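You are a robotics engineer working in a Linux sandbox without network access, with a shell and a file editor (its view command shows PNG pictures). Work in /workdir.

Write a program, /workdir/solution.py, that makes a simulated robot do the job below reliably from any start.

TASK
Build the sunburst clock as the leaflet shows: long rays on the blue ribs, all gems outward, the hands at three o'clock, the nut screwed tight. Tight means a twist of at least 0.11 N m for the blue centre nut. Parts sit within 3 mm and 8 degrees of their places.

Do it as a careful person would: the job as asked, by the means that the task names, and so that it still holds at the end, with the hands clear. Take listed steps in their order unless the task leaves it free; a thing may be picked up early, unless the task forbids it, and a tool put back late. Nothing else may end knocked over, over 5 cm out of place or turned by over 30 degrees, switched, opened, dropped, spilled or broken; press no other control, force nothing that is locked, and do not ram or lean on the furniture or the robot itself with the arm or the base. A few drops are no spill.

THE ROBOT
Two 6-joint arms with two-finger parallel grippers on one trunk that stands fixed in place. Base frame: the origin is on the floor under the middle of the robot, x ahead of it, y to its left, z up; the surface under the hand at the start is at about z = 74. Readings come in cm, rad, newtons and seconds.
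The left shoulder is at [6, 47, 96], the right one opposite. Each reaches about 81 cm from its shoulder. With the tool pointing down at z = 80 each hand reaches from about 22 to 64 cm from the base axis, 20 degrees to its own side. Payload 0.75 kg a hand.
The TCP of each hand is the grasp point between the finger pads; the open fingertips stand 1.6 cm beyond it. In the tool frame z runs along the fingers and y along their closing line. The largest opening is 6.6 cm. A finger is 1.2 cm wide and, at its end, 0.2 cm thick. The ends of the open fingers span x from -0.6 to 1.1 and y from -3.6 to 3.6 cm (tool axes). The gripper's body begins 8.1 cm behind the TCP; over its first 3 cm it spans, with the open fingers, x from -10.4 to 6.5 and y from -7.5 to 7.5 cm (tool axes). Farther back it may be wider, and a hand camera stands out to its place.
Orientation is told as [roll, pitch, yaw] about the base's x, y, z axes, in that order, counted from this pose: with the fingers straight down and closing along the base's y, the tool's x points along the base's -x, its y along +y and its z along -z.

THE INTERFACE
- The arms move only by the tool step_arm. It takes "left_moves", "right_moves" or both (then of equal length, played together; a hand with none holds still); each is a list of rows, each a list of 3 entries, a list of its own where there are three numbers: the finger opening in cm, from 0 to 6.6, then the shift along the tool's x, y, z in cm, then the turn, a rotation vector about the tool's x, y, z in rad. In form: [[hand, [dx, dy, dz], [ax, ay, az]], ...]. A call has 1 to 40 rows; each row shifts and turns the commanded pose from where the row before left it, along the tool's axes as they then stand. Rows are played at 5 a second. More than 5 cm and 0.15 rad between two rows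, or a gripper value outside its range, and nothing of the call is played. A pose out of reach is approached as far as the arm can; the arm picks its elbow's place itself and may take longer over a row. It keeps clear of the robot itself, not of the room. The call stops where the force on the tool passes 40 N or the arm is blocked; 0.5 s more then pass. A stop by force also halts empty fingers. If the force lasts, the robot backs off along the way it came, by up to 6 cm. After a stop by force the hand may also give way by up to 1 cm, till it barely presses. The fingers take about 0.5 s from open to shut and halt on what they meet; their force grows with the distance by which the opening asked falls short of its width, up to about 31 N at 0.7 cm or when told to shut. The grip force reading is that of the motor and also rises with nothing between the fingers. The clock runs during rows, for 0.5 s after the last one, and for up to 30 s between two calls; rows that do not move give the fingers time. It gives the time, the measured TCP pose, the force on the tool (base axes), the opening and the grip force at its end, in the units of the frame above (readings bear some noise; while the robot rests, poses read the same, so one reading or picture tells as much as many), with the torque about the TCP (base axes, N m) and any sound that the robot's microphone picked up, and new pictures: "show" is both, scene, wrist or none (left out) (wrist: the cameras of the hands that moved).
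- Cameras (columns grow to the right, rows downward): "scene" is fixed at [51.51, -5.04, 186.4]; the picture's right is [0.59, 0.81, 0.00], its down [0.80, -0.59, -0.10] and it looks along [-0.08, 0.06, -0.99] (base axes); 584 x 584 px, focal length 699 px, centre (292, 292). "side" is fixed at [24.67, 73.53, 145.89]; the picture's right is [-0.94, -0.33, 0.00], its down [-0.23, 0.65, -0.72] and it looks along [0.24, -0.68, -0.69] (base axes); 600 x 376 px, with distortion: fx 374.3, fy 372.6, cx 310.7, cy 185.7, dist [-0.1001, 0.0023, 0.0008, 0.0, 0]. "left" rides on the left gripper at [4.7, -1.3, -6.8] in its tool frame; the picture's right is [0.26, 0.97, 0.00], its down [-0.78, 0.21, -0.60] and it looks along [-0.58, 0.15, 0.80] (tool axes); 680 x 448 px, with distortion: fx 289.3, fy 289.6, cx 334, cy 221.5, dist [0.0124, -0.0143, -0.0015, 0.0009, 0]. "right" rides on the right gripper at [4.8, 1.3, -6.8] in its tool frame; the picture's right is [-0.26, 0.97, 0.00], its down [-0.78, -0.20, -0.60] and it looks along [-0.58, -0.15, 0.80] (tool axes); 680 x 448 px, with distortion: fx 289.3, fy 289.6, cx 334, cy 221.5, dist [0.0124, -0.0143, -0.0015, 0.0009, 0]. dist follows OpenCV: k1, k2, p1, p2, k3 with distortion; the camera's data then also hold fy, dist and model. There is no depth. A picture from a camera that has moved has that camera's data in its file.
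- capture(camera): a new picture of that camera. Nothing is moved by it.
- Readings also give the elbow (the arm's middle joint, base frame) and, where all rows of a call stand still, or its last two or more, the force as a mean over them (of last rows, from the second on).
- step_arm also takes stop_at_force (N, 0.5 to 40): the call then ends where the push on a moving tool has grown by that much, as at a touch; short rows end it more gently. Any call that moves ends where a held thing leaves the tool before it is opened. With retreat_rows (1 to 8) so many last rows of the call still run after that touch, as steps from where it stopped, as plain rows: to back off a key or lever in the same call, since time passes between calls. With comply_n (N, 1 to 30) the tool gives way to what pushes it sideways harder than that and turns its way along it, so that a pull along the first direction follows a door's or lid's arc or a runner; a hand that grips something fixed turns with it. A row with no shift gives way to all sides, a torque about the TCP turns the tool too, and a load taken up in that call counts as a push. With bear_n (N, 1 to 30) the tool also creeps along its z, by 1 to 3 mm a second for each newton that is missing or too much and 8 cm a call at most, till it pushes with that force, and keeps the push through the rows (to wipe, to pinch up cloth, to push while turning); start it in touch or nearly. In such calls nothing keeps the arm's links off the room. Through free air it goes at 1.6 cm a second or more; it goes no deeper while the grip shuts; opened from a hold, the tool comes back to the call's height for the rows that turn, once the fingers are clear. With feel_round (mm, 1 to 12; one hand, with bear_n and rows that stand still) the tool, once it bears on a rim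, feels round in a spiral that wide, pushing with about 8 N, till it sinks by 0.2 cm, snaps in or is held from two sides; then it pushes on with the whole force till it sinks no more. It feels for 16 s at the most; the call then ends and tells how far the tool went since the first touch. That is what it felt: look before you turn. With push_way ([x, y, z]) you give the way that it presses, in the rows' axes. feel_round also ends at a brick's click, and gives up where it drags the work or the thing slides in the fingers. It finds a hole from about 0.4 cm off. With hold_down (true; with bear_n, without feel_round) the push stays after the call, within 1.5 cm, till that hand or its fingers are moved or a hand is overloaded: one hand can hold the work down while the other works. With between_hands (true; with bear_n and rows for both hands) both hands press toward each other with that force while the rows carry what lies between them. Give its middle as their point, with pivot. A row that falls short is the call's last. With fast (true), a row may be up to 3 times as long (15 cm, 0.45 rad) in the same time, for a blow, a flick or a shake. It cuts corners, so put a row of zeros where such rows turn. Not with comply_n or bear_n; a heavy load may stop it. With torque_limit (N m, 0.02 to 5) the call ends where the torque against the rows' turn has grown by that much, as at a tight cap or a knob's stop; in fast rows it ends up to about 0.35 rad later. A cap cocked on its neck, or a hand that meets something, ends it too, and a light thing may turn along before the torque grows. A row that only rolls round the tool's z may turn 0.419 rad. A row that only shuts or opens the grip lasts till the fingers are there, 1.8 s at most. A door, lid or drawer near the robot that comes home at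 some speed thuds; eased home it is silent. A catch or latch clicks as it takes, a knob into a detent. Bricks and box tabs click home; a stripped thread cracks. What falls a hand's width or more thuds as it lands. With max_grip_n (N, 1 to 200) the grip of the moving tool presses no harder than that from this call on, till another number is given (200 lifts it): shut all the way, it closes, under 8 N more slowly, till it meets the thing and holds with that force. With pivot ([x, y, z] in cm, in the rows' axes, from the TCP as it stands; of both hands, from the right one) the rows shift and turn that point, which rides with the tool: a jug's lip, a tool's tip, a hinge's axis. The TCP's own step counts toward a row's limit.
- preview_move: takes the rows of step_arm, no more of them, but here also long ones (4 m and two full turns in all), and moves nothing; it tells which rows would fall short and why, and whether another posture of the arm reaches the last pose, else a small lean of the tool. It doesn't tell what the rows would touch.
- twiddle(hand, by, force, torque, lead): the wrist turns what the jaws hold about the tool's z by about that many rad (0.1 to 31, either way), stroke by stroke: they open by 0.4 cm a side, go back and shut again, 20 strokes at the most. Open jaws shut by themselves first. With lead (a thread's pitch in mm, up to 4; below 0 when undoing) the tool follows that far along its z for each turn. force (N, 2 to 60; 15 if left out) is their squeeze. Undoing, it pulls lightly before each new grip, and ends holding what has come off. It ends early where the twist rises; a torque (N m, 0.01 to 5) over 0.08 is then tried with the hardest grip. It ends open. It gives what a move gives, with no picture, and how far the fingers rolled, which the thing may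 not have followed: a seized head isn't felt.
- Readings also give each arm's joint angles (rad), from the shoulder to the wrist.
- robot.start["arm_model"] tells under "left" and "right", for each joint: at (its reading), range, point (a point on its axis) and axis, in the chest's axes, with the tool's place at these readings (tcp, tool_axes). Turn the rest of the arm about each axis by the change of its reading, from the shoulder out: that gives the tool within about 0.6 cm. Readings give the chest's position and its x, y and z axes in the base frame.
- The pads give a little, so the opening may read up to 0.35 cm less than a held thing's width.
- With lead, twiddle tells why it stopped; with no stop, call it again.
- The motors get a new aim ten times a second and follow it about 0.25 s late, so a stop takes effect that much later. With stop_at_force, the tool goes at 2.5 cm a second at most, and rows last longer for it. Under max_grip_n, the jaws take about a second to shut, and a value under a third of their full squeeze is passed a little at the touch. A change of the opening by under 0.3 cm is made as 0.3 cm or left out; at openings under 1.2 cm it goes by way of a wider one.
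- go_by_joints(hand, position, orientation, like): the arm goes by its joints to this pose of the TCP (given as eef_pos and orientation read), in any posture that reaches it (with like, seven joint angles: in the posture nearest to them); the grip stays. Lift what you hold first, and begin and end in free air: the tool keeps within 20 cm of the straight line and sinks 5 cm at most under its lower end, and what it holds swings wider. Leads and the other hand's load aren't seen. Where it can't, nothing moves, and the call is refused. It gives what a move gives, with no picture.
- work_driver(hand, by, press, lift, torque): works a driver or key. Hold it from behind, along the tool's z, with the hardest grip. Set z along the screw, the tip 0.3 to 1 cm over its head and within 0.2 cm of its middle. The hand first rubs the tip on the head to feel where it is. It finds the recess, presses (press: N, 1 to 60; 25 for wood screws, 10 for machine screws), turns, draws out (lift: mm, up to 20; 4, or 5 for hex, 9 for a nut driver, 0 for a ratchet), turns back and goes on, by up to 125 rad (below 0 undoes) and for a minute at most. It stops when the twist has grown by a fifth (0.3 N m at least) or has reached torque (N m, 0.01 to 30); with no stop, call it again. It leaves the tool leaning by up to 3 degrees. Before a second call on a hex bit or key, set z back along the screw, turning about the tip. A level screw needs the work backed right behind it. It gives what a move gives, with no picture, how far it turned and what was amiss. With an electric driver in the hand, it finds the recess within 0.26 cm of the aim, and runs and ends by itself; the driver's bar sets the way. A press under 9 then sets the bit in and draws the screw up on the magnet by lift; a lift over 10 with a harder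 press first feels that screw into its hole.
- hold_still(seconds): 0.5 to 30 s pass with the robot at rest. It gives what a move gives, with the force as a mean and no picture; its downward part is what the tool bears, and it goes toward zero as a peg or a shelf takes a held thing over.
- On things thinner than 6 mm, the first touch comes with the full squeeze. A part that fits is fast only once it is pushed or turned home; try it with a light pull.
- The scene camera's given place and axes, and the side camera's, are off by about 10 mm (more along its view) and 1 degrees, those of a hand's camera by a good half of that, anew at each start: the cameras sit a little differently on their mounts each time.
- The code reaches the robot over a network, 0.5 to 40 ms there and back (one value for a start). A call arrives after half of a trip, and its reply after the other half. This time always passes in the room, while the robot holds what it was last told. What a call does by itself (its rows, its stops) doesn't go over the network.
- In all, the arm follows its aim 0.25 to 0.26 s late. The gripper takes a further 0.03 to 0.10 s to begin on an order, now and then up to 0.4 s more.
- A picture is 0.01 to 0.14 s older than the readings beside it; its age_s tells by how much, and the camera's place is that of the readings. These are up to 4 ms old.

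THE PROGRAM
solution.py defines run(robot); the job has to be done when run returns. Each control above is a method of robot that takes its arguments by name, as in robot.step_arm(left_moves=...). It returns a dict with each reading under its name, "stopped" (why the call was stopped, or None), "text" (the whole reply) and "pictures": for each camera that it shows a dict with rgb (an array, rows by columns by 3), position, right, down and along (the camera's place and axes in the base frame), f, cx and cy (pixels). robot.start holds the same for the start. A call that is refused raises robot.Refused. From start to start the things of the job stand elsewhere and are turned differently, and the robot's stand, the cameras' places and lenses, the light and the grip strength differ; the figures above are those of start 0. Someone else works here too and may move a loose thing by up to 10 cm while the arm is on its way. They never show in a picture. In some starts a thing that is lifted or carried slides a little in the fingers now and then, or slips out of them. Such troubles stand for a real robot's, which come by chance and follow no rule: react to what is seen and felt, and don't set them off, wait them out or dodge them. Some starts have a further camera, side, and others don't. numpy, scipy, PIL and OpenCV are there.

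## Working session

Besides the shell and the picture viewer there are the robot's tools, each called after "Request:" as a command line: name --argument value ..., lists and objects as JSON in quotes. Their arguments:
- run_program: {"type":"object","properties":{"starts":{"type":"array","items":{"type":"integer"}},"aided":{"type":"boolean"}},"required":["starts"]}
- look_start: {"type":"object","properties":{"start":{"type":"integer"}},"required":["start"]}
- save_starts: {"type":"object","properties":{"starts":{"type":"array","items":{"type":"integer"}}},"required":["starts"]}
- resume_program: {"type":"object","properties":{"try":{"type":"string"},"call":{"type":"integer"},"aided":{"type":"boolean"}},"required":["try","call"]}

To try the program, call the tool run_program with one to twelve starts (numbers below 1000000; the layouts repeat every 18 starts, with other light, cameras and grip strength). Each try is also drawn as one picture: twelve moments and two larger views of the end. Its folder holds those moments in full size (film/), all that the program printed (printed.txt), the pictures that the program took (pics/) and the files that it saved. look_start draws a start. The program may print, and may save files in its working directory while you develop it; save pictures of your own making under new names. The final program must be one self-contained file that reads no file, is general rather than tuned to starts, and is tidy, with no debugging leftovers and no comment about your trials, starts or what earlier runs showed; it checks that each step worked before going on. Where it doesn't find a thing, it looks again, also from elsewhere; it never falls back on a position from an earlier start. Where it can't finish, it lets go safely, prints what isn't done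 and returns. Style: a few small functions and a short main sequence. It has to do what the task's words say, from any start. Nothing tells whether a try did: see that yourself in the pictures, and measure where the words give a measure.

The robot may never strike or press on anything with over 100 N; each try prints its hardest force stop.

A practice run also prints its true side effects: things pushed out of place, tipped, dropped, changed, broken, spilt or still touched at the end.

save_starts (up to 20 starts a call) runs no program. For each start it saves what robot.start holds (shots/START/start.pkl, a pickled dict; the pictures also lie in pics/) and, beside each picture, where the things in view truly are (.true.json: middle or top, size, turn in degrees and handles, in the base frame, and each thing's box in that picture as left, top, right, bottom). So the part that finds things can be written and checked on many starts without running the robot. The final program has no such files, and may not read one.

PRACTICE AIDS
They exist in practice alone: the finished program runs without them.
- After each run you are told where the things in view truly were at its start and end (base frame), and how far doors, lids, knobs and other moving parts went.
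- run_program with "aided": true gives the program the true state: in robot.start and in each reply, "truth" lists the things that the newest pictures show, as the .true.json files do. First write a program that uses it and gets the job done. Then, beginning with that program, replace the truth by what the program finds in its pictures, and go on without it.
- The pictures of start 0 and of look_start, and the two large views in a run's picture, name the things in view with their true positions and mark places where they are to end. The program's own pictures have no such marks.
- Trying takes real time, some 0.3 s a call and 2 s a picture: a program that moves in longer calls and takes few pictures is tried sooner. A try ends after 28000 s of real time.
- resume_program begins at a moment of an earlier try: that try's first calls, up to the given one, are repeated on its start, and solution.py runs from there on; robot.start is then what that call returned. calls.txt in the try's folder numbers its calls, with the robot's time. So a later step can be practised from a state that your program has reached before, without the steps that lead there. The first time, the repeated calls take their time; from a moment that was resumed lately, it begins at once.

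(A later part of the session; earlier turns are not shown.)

```bash
cd /workdir; cat src/a_geom.py src/b_vision.py
```

```text
"""Builds the sunburst clock: long rays, short rays, dial, hour hand, minute hand, nut.

The scene camera tells roughly where things lie. Each hand's camera is calibrated on the bare
clock body, then measures every part before it is gripped, in the grip, and on its seat.
Units are cm and rad; a pose is a 4x4 matrix, a twist a shift and a rotation vector.
"""
from contextlib import suppress
from dataclasses import dataclass, replace
from functools import cache
from itertools import count, product

import cv2
import numpy as np
from numpy.linalg import inv, norm
from scipy.optimize import least_squares, linear_sum_assignment
from scipy.spatial.transform import Rotation

random = np.random.default_rng(0)


class Mishap(Exception):
    """A step did not work; it is worth looking again and trying anew."""


class Stuck(Exception):
    """The job cannot go on."""


# ---------------------------------------------------------------- poses

def pose(*values):
    """The pose of a twist, given as an array (or a stack of them) or as its first numbers."""
    t = np.array(values[0] if np.ndim(values[0]) else (values + (0,) * 6)[:6], float)
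    m = np.tile(np.eye(4), t.shape[:-1] + (1, 1))
    m[..., :3, :3] = Rotation.from_rotvec(t[..., 3:]).as_matrix()
    m[..., :3, 3] = t[..., :3]
    return m


def twist(m):
    return np.concatenate([m[..., :3, 3], Rotation.from_matrix(m[..., :3, :3]).as_rotvec()], -1)


def turn(x=0.0, y=0.0, z=0.0):
    return pose(0, 0, 0, x, y, z)


def spins(angles):
    return pose(np.outer(angles, (0, 0, 0, 0, 0, 1)))


def raised(m, height):
    return pose(0, 0, height) @ m


def levelled(m, z):
    return pose(*m[:2, 3], z, 0, 0, np.arctan2(m[1, 0], m[0, 0]))


def apart(a, b):
    return norm(a[..., :3, 3] - b[..., :3, 3], axis=-1)


def apply(m, points):
    return points @ np.swapaxes(m[..., :3, :3], -1, -2) + m[..., None, :3, 3]


# ---------------------------------------------------------------- what things look like
# A shape is a convex point set and the mix of red, green and blue in which it outshines what
# borders on it (None: it only hides; ANY: it just differs). Later shapes cover earlier ones.

PALE, GREY, BRIGHT = (-1, 1, 1), (-1.5, 1.5, 0), (0, 0, 1)
DARK, BLUE, PINK = (-1, 0, 0), (-1, 0, 1), (0.5, -1.3, 1.1)
GLOSSY_BLACK, MIRROR, ANY = (-1.8, 1.2, 0.2), (-0.8, 0, 0), (0, 0, 0)


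def box(xs, ys, zs):
    return np.array(list(product(xs, ys, zs)), float)


def square(width, *zs):
    return box((-width / 2, width / 2), (-width / 2, width / 2), zs)


def rings(*radii_and_heights, sides=24, x=0.0):
    angles = np.arange(sides) * 2 * np.pi / sides
    return np.array([[x + r * np.cos(a), r * np.sin(a), z]
                     for r, z in radii_and_heights for a in angles])


def placed(shapes, frame):
    return [(apply(frame, points), colour) for points, colour in shapes]


def corners(shapes):
    return np.vstack([points for points, _ in shapes])


def bar_shapes(length, width, height):
    ends, sides = (-length / 2, length / 2), (-width / 2, width / 2)
    return [(box(ends, sides, (-height / 2, height / 2)), None), (box(ends, sides, [height / 2]), PALE)]


def ray_shapes(length, tiles, gem_colour):
    starts = np.linspace(2.56 - length / 2, length / 2 - 2.43, tiles)
    return [*bar_shapes(length, 1.3, 1.16),
            *[(box((x, x + 0.9), (-0.45, 0.45), [0.63]), MIRROR) for x in starts],
            (rings((0.59, 0.63), (0.3, 0.92), sides=12, x=length / 2 - 0.72), gem_colour)]


def hand_shapes(length, hole, colour):
    faces = (0.05, 0.3)
    pointer = np.vstack([box([1], (-0.3, 0.3), faces), box([length - 1.2], (-0.46, 0.46), faces),
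                         box([length], [0], faces)])
    return [(pointer, colour), (rings((1.1, 0), (1.1, 0.9)), colour), (square(hole, 0.9), ANY)]


def finger_shapes(opening):
    """The two fingers in the tool frame; only their tapered ends are known well."""
    def cut(z):
        along = (1.6 - z) / 3.1
        return box((-0.16 - 1.075 * along, 0.83 + 0.628 * along),
                   opening / 2 + np.array([0.007 + 0.291 * along, 0.167 + 1.34 * along]), [z])
    return [(np.vstack([cut(low), cut(high)]) * [1, side, 1], colour)
            for low, high, colour in ((1.6, -1.5, DARK), (-1.4, -5.5, None)) for side in (-1, 1)]


RIB = np.vstack([box((5.0, 8.6), (-0.246, 0.246), (0, 0.56)), box((5.21, 8.39), (-0.03, 0.03), [0.78])])
CLOCK = [(rings((10.46, 0), (10.46, -0.5), sides=48), GREY),
         *[(apply(turn(z=hour * np.pi / 6), RIB), BRIGHT if hour % 3 else BLUE) for hour in range(12)],
         (np.vstack([square(1.4, 0, 2.5), rings((0.3, 5.4), sides=8)]), None)]
MAT, TABLE = -2.1, -3.1   # heights in the clock's frame
BOARD = box((-15.8, 16), (-43, 43), [MAT])
RIM_AND_LEAFLET = [box((16 + step, 40), (-60, 60), [MAT + 0.6 + 1.7 * max(step - 2, 0)]) for step in range(15)]
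TRUNK = [box((0, 20), (-80, 80), [84]), *(rings((10, 94), x=6) + (0, y, 0) for y in (-47, 47))]   # in the base frame


@dataclass(eq=False)
class Kind:
    """A kind of part. Its frame has x toward the gem, the 12 or the pointer, and z up."""
    name: str
    shapes: list
    width: float              # between the fingers
    floor: float              # height that the fingertips have to stay above
    headings: tuple           # ways that the hand may face when it grips
    seats: list               # where it ends, in the clock's frame
    entry: float              # height over its seat at which it first meets the rib or the post
    offsets: tuple = (0.0,)   # places along x where it may be gripped
    rolls: tuple = (0.0,)     # how it may be rolled when it is met or seated, for some more reach
    upright: "Kind" = None    # what it is when it has not fallen over
    righting: tuple = (0.0, 0.0)   # the turn with which it is put down so that it comes upright

    def __post_init__(self):
        self.upright = self.upright or self
        self.bottom = corners(self.shapes)[:, 2].min()


@dataclass(eq=False)
class Part:
    kind: Kind
    pose: np.ndarray

    @property
    def shapes(self):
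        return placed(self.kind.shapes, self.pose)


def ray_kind(name, length, tiles, gem_colour, hours):
    seats = [turn(z=hour * np.pi / 6) @ pose(4.2 + length / 2, 0, 0.58) for hour in hours]
    return Kind(name, ray_shapes(length, tiles, gem_colour), 1.3, -0.58, (0, np.pi), seats, 0.8,
                offsets=tuple(np.arange(0.5, 2 - length / 2, -1)), rolls=(0, 0.1, -0.1))


ANY_WAY = tuple(np.radians(np.arange(0, 360, 15)))
ALONG_POINTER = tuple(a for a in ANY_WAY if abs(np.cos(a)) > 0.7)
LONG = ray_kind("long ray", 9.8, 5, BLUE, (0, 3, 6, 9))
SHORT = ray_kind("short ray", 7.3, 3, DARK, (1, 2, 4, 5, 7, 8, 10, 11))
DIAL = Kind("dial", [(rings((6, 0), (6, 0.4)), PALE), (rings((0.3, 0.45), (0.15, 0.65), sides=8, x=5.5), PINK),
                     (rings((1.55, 1.5)), MIRROR), (square(1.5, 1.5), ANY)], 3.1, 0.5, ANY_WAY, [pose(0, 0, 1.2)], 4.2)
HOUR = Kind("hour hand", hand_shapes(3.6, 1.1, GLOSSY_BLACK), 2.2, 0, ALONG_POINTER,
            [pose(0, 0, 2.7, 0, 0, -np.pi / 2)], 2.7)
MINUTE = Kind("minute hand", hand_shapes(5.4, 0.8, PINK), 2.2, 0, ALONG_POINTER, [pose(0, 0, 3.6)], 1.8)
NUT = Kind("nut", [(rings((1.2, 0), (1.2, 1.6), (0.55, 2.2), sides=12), BLUE)], 2.35, 0, ANY_WAY[1::2],
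           [pose(0, 0, 5.0)], 0.3)   # its seat is where its thread starts
RAYS, HANDS, ORDER = (LONG, SHORT), (HOUR, MINUTE), (LONG, SHORT, DIAL, HOUR, MINUTE, NUT)
FALLEN = {ray: replace(ray, shapes=bar_shapes(np.ptp(corners(ray.shapes)[:, 0]), 1.22, 1.3), width=1.2, floor=-0.3,
                       offsets=(0.0,), righting=(-0.95, 0)) for ray in RAYS}   # on its side, the gem toward -y
FALLEN[NUT] = replace(NUT, shapes=placed(NUT.shapes, turn(y=np.pi / 2) @ pose(0, 0, -1)), floor=-1.16,
                      headings=(0, np.pi), righting=(0, -1.2))   # on its side, the cap toward x


# ---------------------------------------------------------------- seeing

def camera_place(picture):
    axes = np.array([picture["right"], picture["down"], picture["along"]]).T
    return pose(*picture["position"], *Rotation.from_matrix(axes).as_rotvec())


def fill(canvas, spots, value):
    hull = cv2.convexHull(np.clip(spots * 16, -1e5, 1e5).round().astype(np.int32))
    cv2.fillConvexPoly(canvas, hull, value, shift=4)


class View:
    """An undistorted picture and its camera's place. A fourth layer marks the usable pixels."""

    def __init__(self, picture, place):
        self.place, self.f, self.centre = place, picture["f"], np.array([picture["cx"], picture["cy"]])
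        lens = np.array([[self.f, 0, picture["cx"]], [0, picture.get("fy", self.f), picture["cy"]], [0, 0, 1]])
        ideal = lens.copy()
        ideal[1, 1] = self.f
        image = np.dstack([picture["rgb"], np.ones(picture["rgb"].shape[:2])]).astype(np.float32)
        self.image = cv2.undistort(image, lens, np.array(picture.get("dist", np.zeros(5))), None, ideal)

    def project(self, points):
        seen = apply(inv(self.place), points)
        return seen[..., :2] / np.maximum(seen[..., 2:], 0.3) * self.f + self.centre

    def hide(self, shapes, frame):
        mask = np.zeros(self.image.shape[:2], np.uint8)
        for points, _ in shapes:
            fill(mask, self.project(apply(frame, points)), 1)
        self.image[cv2.dilate(mask, np.ones((5, 5))) > 0, 3] = 0
        return self

    def from_above(self, xs, ys, z):
        """The picture as it falls on a level plane; rows follow y and columns x."""
        grid = np.stack(np.broadcast_arrays(xs[None], ys[:, None], z), -1)
        return pixels(self.image, self.project(grid))


def pixels(image, spots):
    return cv2.remap(image, spots.astype(np.float32), None, cv2.INTER_LINEAR)


class Outline:
    """Spots along the visible edges of some shapes in one view, and how they move with a twist."""

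    def __init__(self, view, shapes, frame, spacing):
        layers, found = np.full(view.image.shape[:2], -1, np.float32), []
        for layer, (points, colour) in enumerate(shapes):
            spots = view.project(apply(frame, points))
            fill(layers, spots, layer)
            loop = cv2.convexHull(spots.astype(np.float32), returnPoints=False)[:, 0]
            loop = np.r_[loop, loop[0]]
            sides = np.diff(spots[loop], axis=0)
            run = np.r_[0, np.cumsum(norm(sides, axis=1))]
            if colour:
                at = np.linspace(0, run[-1], 2 * int(np.clip(run[-1] / spacing, 8, 150)) + 1)[1::2]
                found.append(np.c_[np.array([np.interp(at, run, axis) for axis in points[loop].T]).T,
                                   sides[np.searchsorted(run, at) - 1, ::-1] * [1, -1],
                                   np.tile([*colour, layer], (len(at), 1))])
        points, normals, colours, layer = np.split(np.vstack(found), [3, 5, 8], axis=1)
        normals = normals / (norm(normals, axis=1, keepdims=True) + 1e-9)
        spots = view.project(apply(frame, points))
        near = spots + np.multiply.outer([-1.5, 1.5, 3], normals)
        keep = ((pixels(layers, near) <= layer.T) & (pixels(view.image, near)[..., 3] > 0.9)).all(0)
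        keep[0] |= not keep.any()
        self.view, self.spots, self.normals = view, spots[keep], normals[keep]
        self.colours = colours[keep].astype(np.float32)
        self.unsigned, self.certain = ~self.colours.any(1), norm(self.colours, axis=1) >= 1
        self.flow = (view.project(apply(frame @ pose(1e-4 * np.eye(6)), points[keep])) - self.spots) / 1e-4
        self.across = (self.flow * self.normals).sum(-1).T

    def contrast(self, moves, blur):
        """The step in colour across each spot, after each of some moves in the picture."""
        image = cv2.blur(self.view.image, (2 * blur + 1,) * 2)
        inner, outer = (pixels(image, moves + (self.spots + side * (blur + 0.5) * self.normals)) for side in (-1, 1))
        change = (inner - outer)[..., :3]
        steps = np.einsum("mnc,nc->mn", change, self.colours)
        steps[:, self.unsigned] = norm(change[:, self.unsigned], axis=-1) / 2
        return steps * (inner[..., 3] * outer[..., 3]) ** 2

    def on_edge(self):
        before, here, after = self.contrast(np.multiply.outer([-2.5, 0, 2.5], self.normals), 1)
        return (here > 12) & (here > before) & (here > after)


@dataclass
class Fit:
    pose: np.ndarray
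    support: float            # share of the outline that lies on an edge of the right colour
    last_support: float       # the same in the last view alone
    score: float
    information: np.ndarray   # inverse covariance of the pose's twist


def fit(views, shapes, guess, sigma, reach):
    """Moves a guessed pose, uncertain by the twist sigma or reach pixels, till the outlines match."""
    sigma, best = np.array(sigma), np.zeros((1, 6))
    for scale in np.geomspace(reach, 0.15, int(3 * np.log(reach / 0.15))):
        outlines = [Outline(view, shapes, guess @ pose(best[0]), 4 + scale) for view in views]
        across = np.vstack([o.across for o in outlines])
        spread = inv(6 * across.T @ across / len(across) / scale ** 2 + np.diag(2 / sigma ** 2))
        size = 600 if scale > 1 else 200
        trials = np.vstack([best, best[random.integers(len(best), size=size)]
                            + random.normal(size=(size, 6)) @ np.linalg.cholesky(spread).T])
        scores = -2 * ((trials / sigma) ** 2).sum(1)
        for o in outlines:
            steps = o.contrast(np.tensordot(trials - best[0], o.flow, 1), max(1, round(scale / 2)))
            scores += np.arcsinh(np.maximum(steps, -10) / 20).sum(1) * (1 + scale / 4)
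        best = trials[np.argsort(-scores)[:20 if scale > 1 else 5]]
    marks = [np.array([o.on_edge(), o.certain]) for o in outlines]
    on_edge, certain = np.hstack(marks)
    supports = [m.all(0).sum() / max(m[1].sum(), 20) for m in (np.hstack(marks), marks[-1])]
    return Fit(guess @ pose(best[0]), *supports, scores.max() - 0.4 * certain.sum(),
               across[on_edge].T @ across[on_edge] / 1.5 ** 2)


def stencil(group, cell, size):
    """How much of each cell some convex point sets cover, seen from above."""
    mask = np.zeros((8 * size + 4,) * 2, np.float32)
    for points in group:
        fill(mask, 4 * (points[:, :2] / cell + size) + 1.5, 1)
    return cv2.resize(mask, None, fx=0.25, fy=0.25, interpolation=cv2.INTER_AREA)


def search(view, shapes, centre, half, cell=0.25, turns=np.radians(np.arange(0, 360, 5))):
    """Level poses round centre at which the shapes match the picture, as (score, pose), best first."""
    size = int(norm(corners(shapes)[:, :2], axis=1).max() / cell) + 1
    xs, ys = (centre[i] + np.arange(-half[i] / cell - size, half[i] / cell + size) * cell for i in (0, 1))
    scores, total, frames = 0, 0, spins(turns)
    for colour in {colour for _, colour in shapes} - {None, ANY}:
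        group = [points for points, c in shapes if c == colour]
        plan = view.from_above(xs, ys, centre[2] + np.vstack(group)[:, 2].mean())
        slope = np.gradient(cv2.GaussianBlur(plan[..., :3] @ np.float32(colour), (0, 0), 0.7))
        slope = slope / (np.hypot(*slope) + 8) * cv2.erode(plan[..., 3], None)
        inflow = -np.gradient(slope[0], axis=0) - np.gradient(slope[1], axis=1)
        weight = sum(cv2.arcLength(cv2.convexHull(np.float32(p[:, :2] / cell)), True) for p in group) ** 0.5
        masks = [stencil([apply(frame, points) for points in group], cell, size) for frame in frames]
        scores += np.array([cv2.matchTemplate(inflow, mask, cv2.TM_CCORR) for mask in masks]) / weight
        total += weight
    top = scores.max(0)
    peaks = sorted(np.argwhere(top == cv2.dilate(top, np.ones((5, 5)))), key=lambda peak: -top[tuple(peak)])
    return [(top[j, i] / total, pose(xs[i + size], ys[j + size], centre[2], 0, 0, turns[scores[:, j, i].argmax()]))
            for j, i in peaks[:100]]
```

```bash
cd /workdir; cat src/c_arm.py; sed -n 1,200p src/d_job.py
```

```text
# ---------------------------------------------------------------- moving

DOWN = turn(y=np.pi)
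REACH = 60.1   # of the wrist from the shoulder, just short of a straight elbow
STEADY = 58.5  # the same where the arm has to stand quite still
BEND = 2.15    # the most that the wrist bends
OPEN = 6.6
BODY = box(np.linspace(-10.4, 6.5, 9), np.linspace(-7.5, 7.5, 8), [-8.1])
CAMERA = box(np.linspace(2.5, 7.5, 4), np.linspace(-3.5, 3.5, 5), [-5.5])
LEAD = np.array([[-0.002, -0.024, 0, 0, 0, 0], [0.002, 0.004, 0, 0, 0, 0]])   # to overcome friction, either way


class Arm:
    """One arm. Its readings are off by a fixed angle at each joint, which calibration finds."""

    def __init__(self, robot, side):
        model = robot.start["arm_model"][side]
        shoulder, elbow, wrist = np.array(model["point"])[[1, 3, 5]]
        self.links = norm([elbow - shoulder, wrist - elbow, model["tcp"] - wrist], axis=1)
        self.shoulder = shoulder + robot.start["chest position"]
        self.home = pose(20, 68 * np.sign(shoulder[1]), 105) @ DOWN
        self.robot, self.side, self.opening = robot, side, OPEN
        self.missed = []   # tool poses that it failed to get to
        self.read(robot.start)
        self.aim, self.lead, self.offsets = self.joints, np.zeros(6), np.zeros(6)
        self.mount = inv(self.tool) @ camera_place(robot.start["pictures"][side])

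    def forward(self, q):
        upper, fore = (Rotation.from_euler("ZY", np.stack([q[..., 0], slope], -1))
                       for slope in (q[..., 1], q[..., 1] + q[..., 2]))
        hand = fore * Rotation.from_euler("ZYZ", q[..., 3:])
        tcp = sum(link.apply([0, 0, length]) for link, length in zip((upper, fore, hand), self.links))
        return pose(np.concatenate([self.shoulder + tcp, hand.as_rotvec()], -1))

    def wrist(self, tool):
        return tool[..., :3, 3] - self.links[2] * tool[..., :3, 2] - self.shoulder

    def inverse(self, tool, reach=REACH):
        """Joint angles for a tool pose, or for the nearest one at that height which is in reach."""
        x, y, z = self.wrist(tool).T
        span = np.minimum(norm([x, y, z], axis=0), reach)
        first, second = (np.arccos(np.minimum((a * a + span ** 2 - b * b) / (2 * a * span), 1))
                         for a, b in (self.links[:2], self.links[1::-1]))
        swing, slope = np.arctan2(y, x), np.arccos(z / span)
        fore = Rotation.from_euler("ZY", np.stack([swing, slope + second], -1))
        hand = (fore.inv() * Rotation.from_matrix(tool[..., :3, :3])).as_euler("ZYZ")
        return np.concatenate([np.stack([swing, slope - first, first + second], -1), hand], -1)

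    def strain(self, tools, lift):
        """How awkward tool poses are, and those up to lift above them; far over 20 is impossible."""
        q = self.inverse(tools) - self.offsets
        span = np.maximum(*(norm(self.wrist(raised(tools, h)), axis=-1) for h in (0, lift)))
        from_trunk = norm((self.wrist(tools) + self.shoulder)[..., :2], axis=-1)
        over = np.maximum([span - 59.5, 28 - from_trunk, abs(q[..., 5]) - 2.85, q[..., 4] - 2.05, 0.3 - q[..., 4]], 0).sum(0)
        misses = sum((apart(tools, m) < 12) & (norm((tools - m)[..., :3, :3], axis=(-2, -1)) < 0.25) for m in self.missed)
        return 20 * (1 + tools[..., 2, 2]) + 0.5 * np.maximum(span - 57, 0) + 200 * over + 7 * misses

    def read(self, reply):
        angles = Rotation.from_euler("xyz", reply[self.side + "_orientation"]).as_rotvec()
        self.joints = self.inverse(pose(*reply[self.side + "_eef_pos"], *angles) @ DOWN, np.inf)
        self.reply, self.width = reply, reply[self.side + "_opening"]

    @property
    def tool(self):
        return self.forward(self.joints + self.offsets)

    @property
    def aimed(self):
        return self.forward(self.aim + self.offsets)

    def line(self, start, goal, step):
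        """Joint angles along a straight line, the wrist rolling the way round that its range allows."""
        first, last = self.forward(np.array([start, goal]) * [1, 1, 1, 1, 1, 0])
        way = twist(inv(first) @ last)
        for n in count(int(norm(way[:3]) / step) + 2):
            path = self.inverse(first @ pose(np.linspace(0 * way, way, n)))
            path[:, 5] += np.linspace(start[5], goal[5], n)
            path[0], path[-1] = start, goal
            path[1:, 4] = np.minimum(path[1:, 4], BEND)
            if norm(self.steps(path)[:, 3:], axis=1).max() < 0.135:
                return path

    def steps(self, path):
        tools = self.forward(np.array(path))
        return twist(inv(tools[:-1]) @ tools[1:])

    def move(self, *tools, opening=None, step=4.0, wait=1, **options):
        """Goes through tool poses, then waits some rows."""
        orders = [self.aim + self.lead]
        for tool in tools:
            for joints in self.line(self.aim, self.inverse(tool) - self.offsets, step)[1:]:
                lead = np.clip(self.lead + 6 * (joints - self.aim), *LEAD)
                orders += [self.aim + lead] * bool(norm(lead - self.lead) > 0.01) + [joints + lead]
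                self.aim, self.lead = joints, lead
        self.opening = self.opening if opening is None else opening
        rows = [[self.opening, s[:3], s[3:]] for s in self.steps(orders + orders[-1:] * wait).round(7).tolist()]
        for i in range(0, len(rows), 40):
            self.read(self.robot.step_arm(**{self.side + "_moves": rows[i:i + 40]}, **options))
            if self.reply["stopped"] or "out of reach" in self.reply["text"]:
                self.missed.append(self.aimed)
                self.rebase()
                raise Mishap(self.reply["stopped"] or "a pose is out of reach")

    def rebase(self):
        self.aim, self.lead = self.joints, np.zeros(6)

    @property
    def lag(self):
        """The twist by which the aim lies beyond the tool."""
        return twist(inv(self.tool) @ self.aimed)

    @property
    def torque(self):
        """The torque against the tool's clockwise turn."""
        return -self.tool[:3, 2] @ self.reply[self.side + "_ft_torque"]

    @property
    def push(self):
        """The force with which the tool bears down."""
        return self.reply[self.side + "_wrist_force"][2]

    def glide(self, tool):
        """Goes slowly to a pose nearby, allowing for the lag. Returns the new lag."""
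        self.move(tool @ pose(self.lag), step=1.0)
        return self.lag

    def grip(self, opening):
        self.move(opening=opening, wait=3)

    def take(self, tool):
        for height in (0.7, 0):
            self.glide(raised(tool, height))
        self.grip(0)

    def picture(self):
        return self.robot.capture(camera=self.side)["pictures"][self.side]

    def view(self, picture, joints):
        tool = self.forward(joints + self.offsets)
        return View(picture, tool @ self.mount).hide(finger_shapes(self.width + 0.05), tool)

    def look(self):
        return self.view(self.picture(), self.joints)


def gripper_points(opening):
    """Points on the fingers, the camera and the gripper's body, in the tool frame."""
    fingers = [np.linspace(points[:4], points[4:], 4).reshape(-1, 3) for points, _ in finger_shapes(opening)]
    return np.vstack([*fingers, CAMERA, BODY])


class Terrain:
    """The height of some solids, each grown sideways by a margin, at each place round the clock."""
    CELL = 0.25

    def __init__(self, clock, solids, margin=0.25):
        self.corner = clock[:2, 3] - (40, 80)
        self.heights = np.full((640, 320), clock[2, 3] + TABLE, np.float32)
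        for points in sorted(solids, key=lambda p: p[:, 2].max()):
            fill(self.heights, (points[:, :2] - self.corner) / self.CELL, points[:, 2].max())
        self.heights = cv2.dilate(self.heights, np.ones((2 * round(margin / self.CELL) + 1,) * 2))

    def under(self, points):
        i, j = np.clip(((points[..., :2] - self.corner) / self.CELL).round().astype(int), 0, (319, 639)).T
        return self.heights[j, i].T

    def depth(self, frames, points):
        """How far the deepest of the points would stick in something, for each frame."""
        spots = apply(frames, points)
        return (self.under(spots) - spots[..., 2]).max(-1)


# ---------------------------------------------------------------- calibrating

CLOCK_VIEWS = ((-2.4, 0.45, 0.0), (-1.6, 0.3, 0.7), (-0.8, 0.55, -0.3), (0.0, 0.2, 0.0),
               (0.8, 0.55, 0.3), (1.6, 0.3, -0.7), (2.4, 0.45, 0.0))   # roll, lean, lean's bearing
MOUNT_SIGMA = np.array([0.5, 0.5, 0.5, 0.008, 0.008, 0.008])
OFFSET_SIGMA = np.array([0.03, 0.012, 0.012, 0.06, 0.06, 0.06])


def clock_views(arm, clock):
    ahead = np.arctan2(*(clock[:2, 3] - arm.shoulder[:2])[::-1])
    return [pose(*clock[:3, 3], 0, 0, ahead + bearing) @ turn(y=-lean) @ turn(z=roll - bearing) @ DOWN @ pose(4, 0, -14)
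            for roll, lean, bearing in CLOCK_VIEWS]


def sighting(view, found):
    """A fitted pose in the camera's frame, and the matrix that scales its errors to unit size."""
    covariance = inv(found.information + np.eye(6)) + np.diag([0.03] * 3 + [0.002] * 3) ** 2
    return inv(view.place) @ found.pose, inv(np.linalg.cholesky(covariance))


def sight_fingers(arm, pictures):
    """Finds the tool frame from the hand's camera; in the mean picture only the fingers stay sharp."""
    view = View({**pictures[0], "rgb": np.mean([p["rgb"] for p in pictures], 0)}, arm.mount)
    found = fit([view], finger_shapes(arm.width), np.eye(4), MOUNT_SIGMA, 40)
    if found.support < 0.4:
        raise Stuck(f"the {arm.side} camera does not show the fingers")
    return sighting(view, found)


def adjust(arms, clock, fingers, sightings):
    """Sets the arms' offsets and mounts so that all sightings agree. Returns the clock's pose."""
    mounts = {arm: inv(fingers[arm][0]) for arm in arms}

    def errors(x):
        seen = []
        for arm, values in zip(arms, x[4:].reshape(-1, 12)):
            arm.offsets, arm.mount = values[:6], pose(values[6:]) @ mounts[arm]
            joints, poses, scales = map(np.array, zip(*sightings[arm]))
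            cameras = arm.forward(joints + arm.offsets) @ arm.mount
            off = twist(inv(cameras @ poses) @ clock @ pose(*x[:3], 0, 0, x[3]))
            seen += [*np.einsum("nij,nj->ni", scales, off), fingers[arm][1] @ values[6:], arm.offsets / OFFSET_SIGMA]
        return np.r_[np.ravel(seen), x[:4] / (3, 3, 0.25, 0.05)]

    x = np.zeros(4 + 12 * len(arms))
    for loss in ("soft_l1", "cauchy"):
        x = least_squares(errors, x, loss=loss, f_scale=2, x_scale="jac", max_nfev=30).x
    errors(x)
    return clock @ pose(*x[:3], 0, 0, x[3])


def calibrate(arms, clock, shots):
    """shots: for each arm, (joint angles, picture) pairs that show the bare clock. Returns its pose."""
    fingers = {arm: sight_fingers(arm, [picture for _, picture in shots[arm]]) for arm in arms}
    for arm in arms:
        arm.mount = inv(fingers[arm][0])
    for sigma, reach in (((3, 3, 2, 0.08, 0.08, 0.08), 50), ((0.5, 0.5, 0.5, 0.02, 0.02, 0.02), 8)):
        sightings = {arm: [] for arm in arms}
        for arm in arms:
            for joints, picture in shots[arm]:
                view = arm.view(picture, joints)
                found = fit([view], CLOCK, clock, sigma, reach)
                if found.support > 0.55:
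                    sightings[arm].append((joints, *sighting(view, found)))
            if len(sightings[arm]) < (2 if reach > 10 else 5):
                raise Stuck(f"the {arm.side} camera does not show the clock well enough")
        clock = adjust(arms, clock, fingers, sightings)
    return clock


# ---------------------------------------------------------------- keeping track of the parts

GEM_SEEN = 10
FLIPS = spins([0, np.pi])
PLAY = np.array([0.2, 0.2, 0.26, 0.14, 0.07, 0.2])   # the twist by which a seated part may seem to be off


def gem_showing(view, ray, at):
    """How clearly a view shows a ray's gem where a pose has it."""
    gem, colour = ray.shapes[-1]
    return min(fit([view], [(gem, c)], at, (0.25, 0.08, 0.1, 0.01, 0.01, 0.01), 4).score for c in {colour, DARK})


class Bench:
    """What is known of the clock and its parts. Built parts have their poses in the clock's frame."""

    def __init__(self, clock):
        self.clock, self.loose, self.built = clock, [], []
        self.mistaken = []   # parts that were not what and where they seemed to be

    @property
    def shapes(self):
        return CLOCK + [shape for part in self.built for shape in part.shapes]

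    @property
    def rays(self):
        return [part for part in self.built if part.kind in RAYS]

    def terrain(self, without=None, margin=0.25):
        fixed = [BOARD, *RIM_AND_LEAFLET, *(points for points, _ in self.shapes)]
        loose = [points for part in self.loose if part is not without for points, _ in part.shapes]
        return Terrain(self.clock, [apply(self.clock, points) for points in fixed] + loose + TRUNK, margin)

    def free_seats(self, kind):
        return [seat for seat in kind.seats if not any(part.pose is seat for part in self.built)]

    def missing(self):
        return [kind for kind in ORDER for _ in self.free_seats(kind)]

    def accept(self, part, slack):
        """Counts a loose part as built if it is due and lies on a free seat. A nut there may be on its thread."""
        limits = (1.1, 1.1, 1.8, 1, 1, np.inf) if part.kind is NUT else slack * PLAY
        for seat in self.free_seats(part.kind) * (part.kind in (*RAYS, self.missing()[0])):
            if (abs(twist(inv(self.clock @ seat) @ part.pose)) < limits).all():
                part.pose = seat
                self.loose.remove(part)
                self.built.append(part)
                return True
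        return False

    def reject(self, part, at):
        part.pose = at
        self.built.remove(part)
        self.loose.append(part)

    def on_clock(self, part):
        return apart(part.pose, self.clock) < 12

    def dial_astray(self):
        return any(part.kind is DIAL and self.on_clock(part) for part in self.loose)

    def blank(self, view):
        """Takes the built rays out of a view while others are sought, lest they pass for loose ones."""
        for part in self.built * any(map(self.free_seats, RAYS)):
            view.hide([(corners(part.kind.shapes) * (1.05, 1.3, 1), None)], self.clock @ part.pose)
        return view

    def find_parts(self, views):
        """Takes the best matches that do not lie on one another as the loose parts."""
        matches, wanted, self.loose = [], self.missing(), []
        for view, look in product(map(self.blank, views), [k for k in (*ORDER, *FALLEN.values()) if k.upright in wanted]):
            kind = look.upright
            centre = apply(self.clock, np.array([[-3.5, 0, MAT - kind.bottom]]))[0]
            weight = (1.15 if kind is LONG else 1) * (1 if look is kind else 0.5)
            for score, at in search(view, look.shapes, centre, (18.5, 52)):
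                doubts = sum(p.kind is kind and norm((p.pose - at)[:2, 3]) < 2.5 for p in self.mistaken)
                matches.append((score * weight * 0.75 ** doubts, Part(kind, at)))
        ground, taken = self.terrain(), []
        for _, part in sorted(matches, key=lambda match: -match[0]):
            inner = apply(part.pose, corners(part.kind.shapes) * (0.7, 0.7, 1))
            if part.kind in wanted and np.mean(Terrain(self.clock, taken).under(inner) > self.clock[2, 3] + MAT) < 0.4:
                wanted.remove(part.kind)
                taken.append(corners(part.shapes))
                self.loose.append(Part(part.kind, levelled(part.pose, np.median(ground.under(inner)) - part.kind.bottom)))

    def recognise(self, part, views):
        """Looks for a part round its supposed place, on whatever it may lie there. Returns a fit and a kind."""
        kind, below = part.kind.upright, self.terrain(part).under(corners(part.shapes))
        floors = {round(z, 1) for z in (part.pose[2, 3] + part.kind.bottom, *np.quantile(below, (0.2, 0.8), method="nearest"))}

        def best_match(look):
            return max((search(views[0], look.shapes, (*part.pose[:2, 3], floor - look.bottom), (3, 3), 0.2)[0]
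                        for floor in floors), key=lambda match: match[0])[1]

        def merit(found, look):
            if kind in RAYS:
                return found.score + 3 * max(gem_showing(views[0], look, found.pose), GEM_SEEN)
            return found.score * found.support * (1.2 if look is kind else 1)

        if kind in RAYS:
            starts = [Part(ray, at) for ray in RAYS if self.free_seats(ray)
                      for look in (ray, FALLEN[ray]) for at in best_match(look) @ FLIPS]
        else:
            starts = [Part(kind, best_match(kind))]
        if kind is NUT:
            starts += [Part(FALLEN[NUT], at) for at in best_match(FALLEN[NUT]) @ FLIPS]
        return max(((self.measure(start, views), start.kind) for start in starts), key=lambda pair: merit(*pair))

    def measure(self, part, views):
        """A part's pose in some views; that it lies flat on the mat or the table is the likelier."""
        kind = part.kind
        rest = Terrain(self.clock, [apply(self.clock, BOARD)]).under(part.pose[:3, 3]) - kind.bottom
        flat = fit(views, kind.shapes, levelled(part.pose, rest), (0.3, 0.3, 0.1, 0.01, 0.01, 0.1), 6)
        free = fit(views, kind.shapes, part.pose, (0.5, 0.5, 0.6, 0.15, 0.25, 0.1), 12)
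        return free if free.score > 1.08 * flat.score + 3 and free.pose[2, 3] > rest - 0.6 else flat

    def locate(self, part, views, anew=False):
        """Sets a part's pose from some views, and if it is sought anew its kind too. Tells whether they show it."""
        found, kind = self.recognise(part, views) if anew else (self.measure(part, views), part.kind)
        if found.support < (0.4 if kind is kind.upright else 0.5) or found.last_support < 0.3:
            return False
        part.kind, part.pose = kind, found.pose
        self.loose = [p for p in self.loose if p is part or apart(p.pose, part.pose) > 1]
        return True

    def confirm(self, part, views, anew=False):
        if not self.locate(part, views, anew):
            raise self.doubt(part)

    def doubt(self, part):
        """Notes that a part is not what or where it seemed to be. Returns the mishap."""
        self.mistaken.append(Part(part.kind.upright, part.pose))
        return Mishap(f"the {part.kind.name} cannot be taken from where it seemed to be")

    def freer_side(self, part):
        """Where something lies close beside a ray, its freer side as a sign along its y; else 0."""
        sides = apply(part.pose, box([0], np.linspace(-2.2, 2.2, 12), [0.2]))
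        blocked = self.terrain(part).under(sides) > sides[:, 2]
        return np.sign(blocked[:6].sum() - blocked[6:].sum()) * (part.kind.upright in RAYS and not self.on_clock(part))

    def way_from_under(self, part):
        """The shift that gets a part out from under the clock's rim and rays; mostly none."""
        roof = Terrain(self.clock, [apply(self.clock, points) for points, _ in self.shapes], margin=0.5)
        outward = (part.pose - self.clock)[:3, 3] * (1, 1, 0)
        shifts = np.outer(np.arange(0, 7, 0.5), outward / (norm(outward) + 1e-9))
        clear = roof.under(corners(part.shapes) + shifts[:, None]).max(1) < self.clock[2, 3] - 1
        return shifts[clear.argmax() * (part.pose[2, 3] < self.clock[2, 3] - 0.5)]

    def follow_clock(self, view):
        """The clock body stands loose, so it is measured again before each part goes on."""
        found = fit([view], self.shapes, self.clock, (0.2, 0.2, 0.1, 0.003, 0.003, 0.015), 8)
        if found.support > 0.5:
            self.clock = levelled(found.pose, self.clock[2, 3])

    def measure_built(self, parts, views):
        """Fits built parts in some views, each of which is first put right by the clock that it shows."""
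        for view in views:
            found = fit([view], self.shapes, self.clock, (0.3, 0.3, 0.2, 0.01, 0.01, 0.02), 10)
            view.place = self.clock @ inv(found.pose) @ view.place
        for part in parts:
            later = [p for p in self.built[self.built.index(part) + 1:] if p.kind not in RAYS]
            cover = [(apply(inv(part.pose), points), None) for p in later for points, _ in p.shapes]
            yield fit(views, part.kind.shapes + cover, self.clock @ part.pose, (0.3, 0.2, 0.25, 0.05, 0.08, 0.12), 10)

    def free_spots(self, part):
        """Some poses on the mat where a part can be put down, most of them between the arms, and their costs."""
        kind, tipped = part.kind, turn(*part.kind.righting)
        points = apply(tipped, corners(kind.shapes))
        low, high = points.min(0) - (0.3, 1.4, 0), points.max(0) + (0.3, 1.4, 0)
        room = box(np.linspace(low[0], high[0], 14), np.linspace(low[1], high[1], 9), [low[2] + 0.3])
        spots = pose(np.array([[x, y, MAT - low[2], 0, 0, heading] for x, y, heading in
                               product(np.arange(-13, 9, 1.5), np.arange(-39, 40, 2), ANY_WAY[::2])]))
        spots = self.clock @ spots[(abs(apply(spots, points)[..., :2]) < BOARD.max(0)[:2] - 1.5).all((1, 2))]
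        spots = spots[self.terrain(part).depth(spots, room) < 0]
        spots = spots[np.argsort(random.random(len(spots)) * (abs(spots[:, 1, 3]) + 5))[:300]]
        cramped = self.terrain(part, margin=1.5).depth(spots, room) > 0
        return spots @ tipped, 3 * cramped + 0.03 * apart(spots, self.clock)


# ---------------------------------------------------------------- choosing grips

TILTS = np.radians([0, 6, -6, 12, -12, 19, -19, 26, -26, 33, -33])
PAD = pose(0.33, 0, 1.25)   # the middle of the fingertips' faces, in the tool frame
HOVER = 1.8                 # height over a part, or over its seat's entry, for the last look
RELAY_COST = 5              # of putting a part down for another grip or the other hand
IMPOSSIBLE = 40


@cache
def grips(kind):
    """Tool poses in a part's frame, with the fingertips just above its floor, and a cost for each."""
    poses, costs = [], []
    for heading, offset, tilt in product(kind.headings, kind.offsets, TILTS):
        height = kind.floor + 0.2 + 0.35 * np.cos(tilt) + 0.5 * abs(np.sin(tilt))
        poses.append(pose(offset, 0, height, 0, 0, heading) @ turn(y=tilt) @ DOWN @ inv(PAD) @ pose(0.25 * (kind is NUT)))
        costs.append(0.3 * abs(offset + 1.5) + 20 * abs(tilt) * (kind is NUT))
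    return np.array(poses), np.array(costs)


def rolled(kind, at):
```

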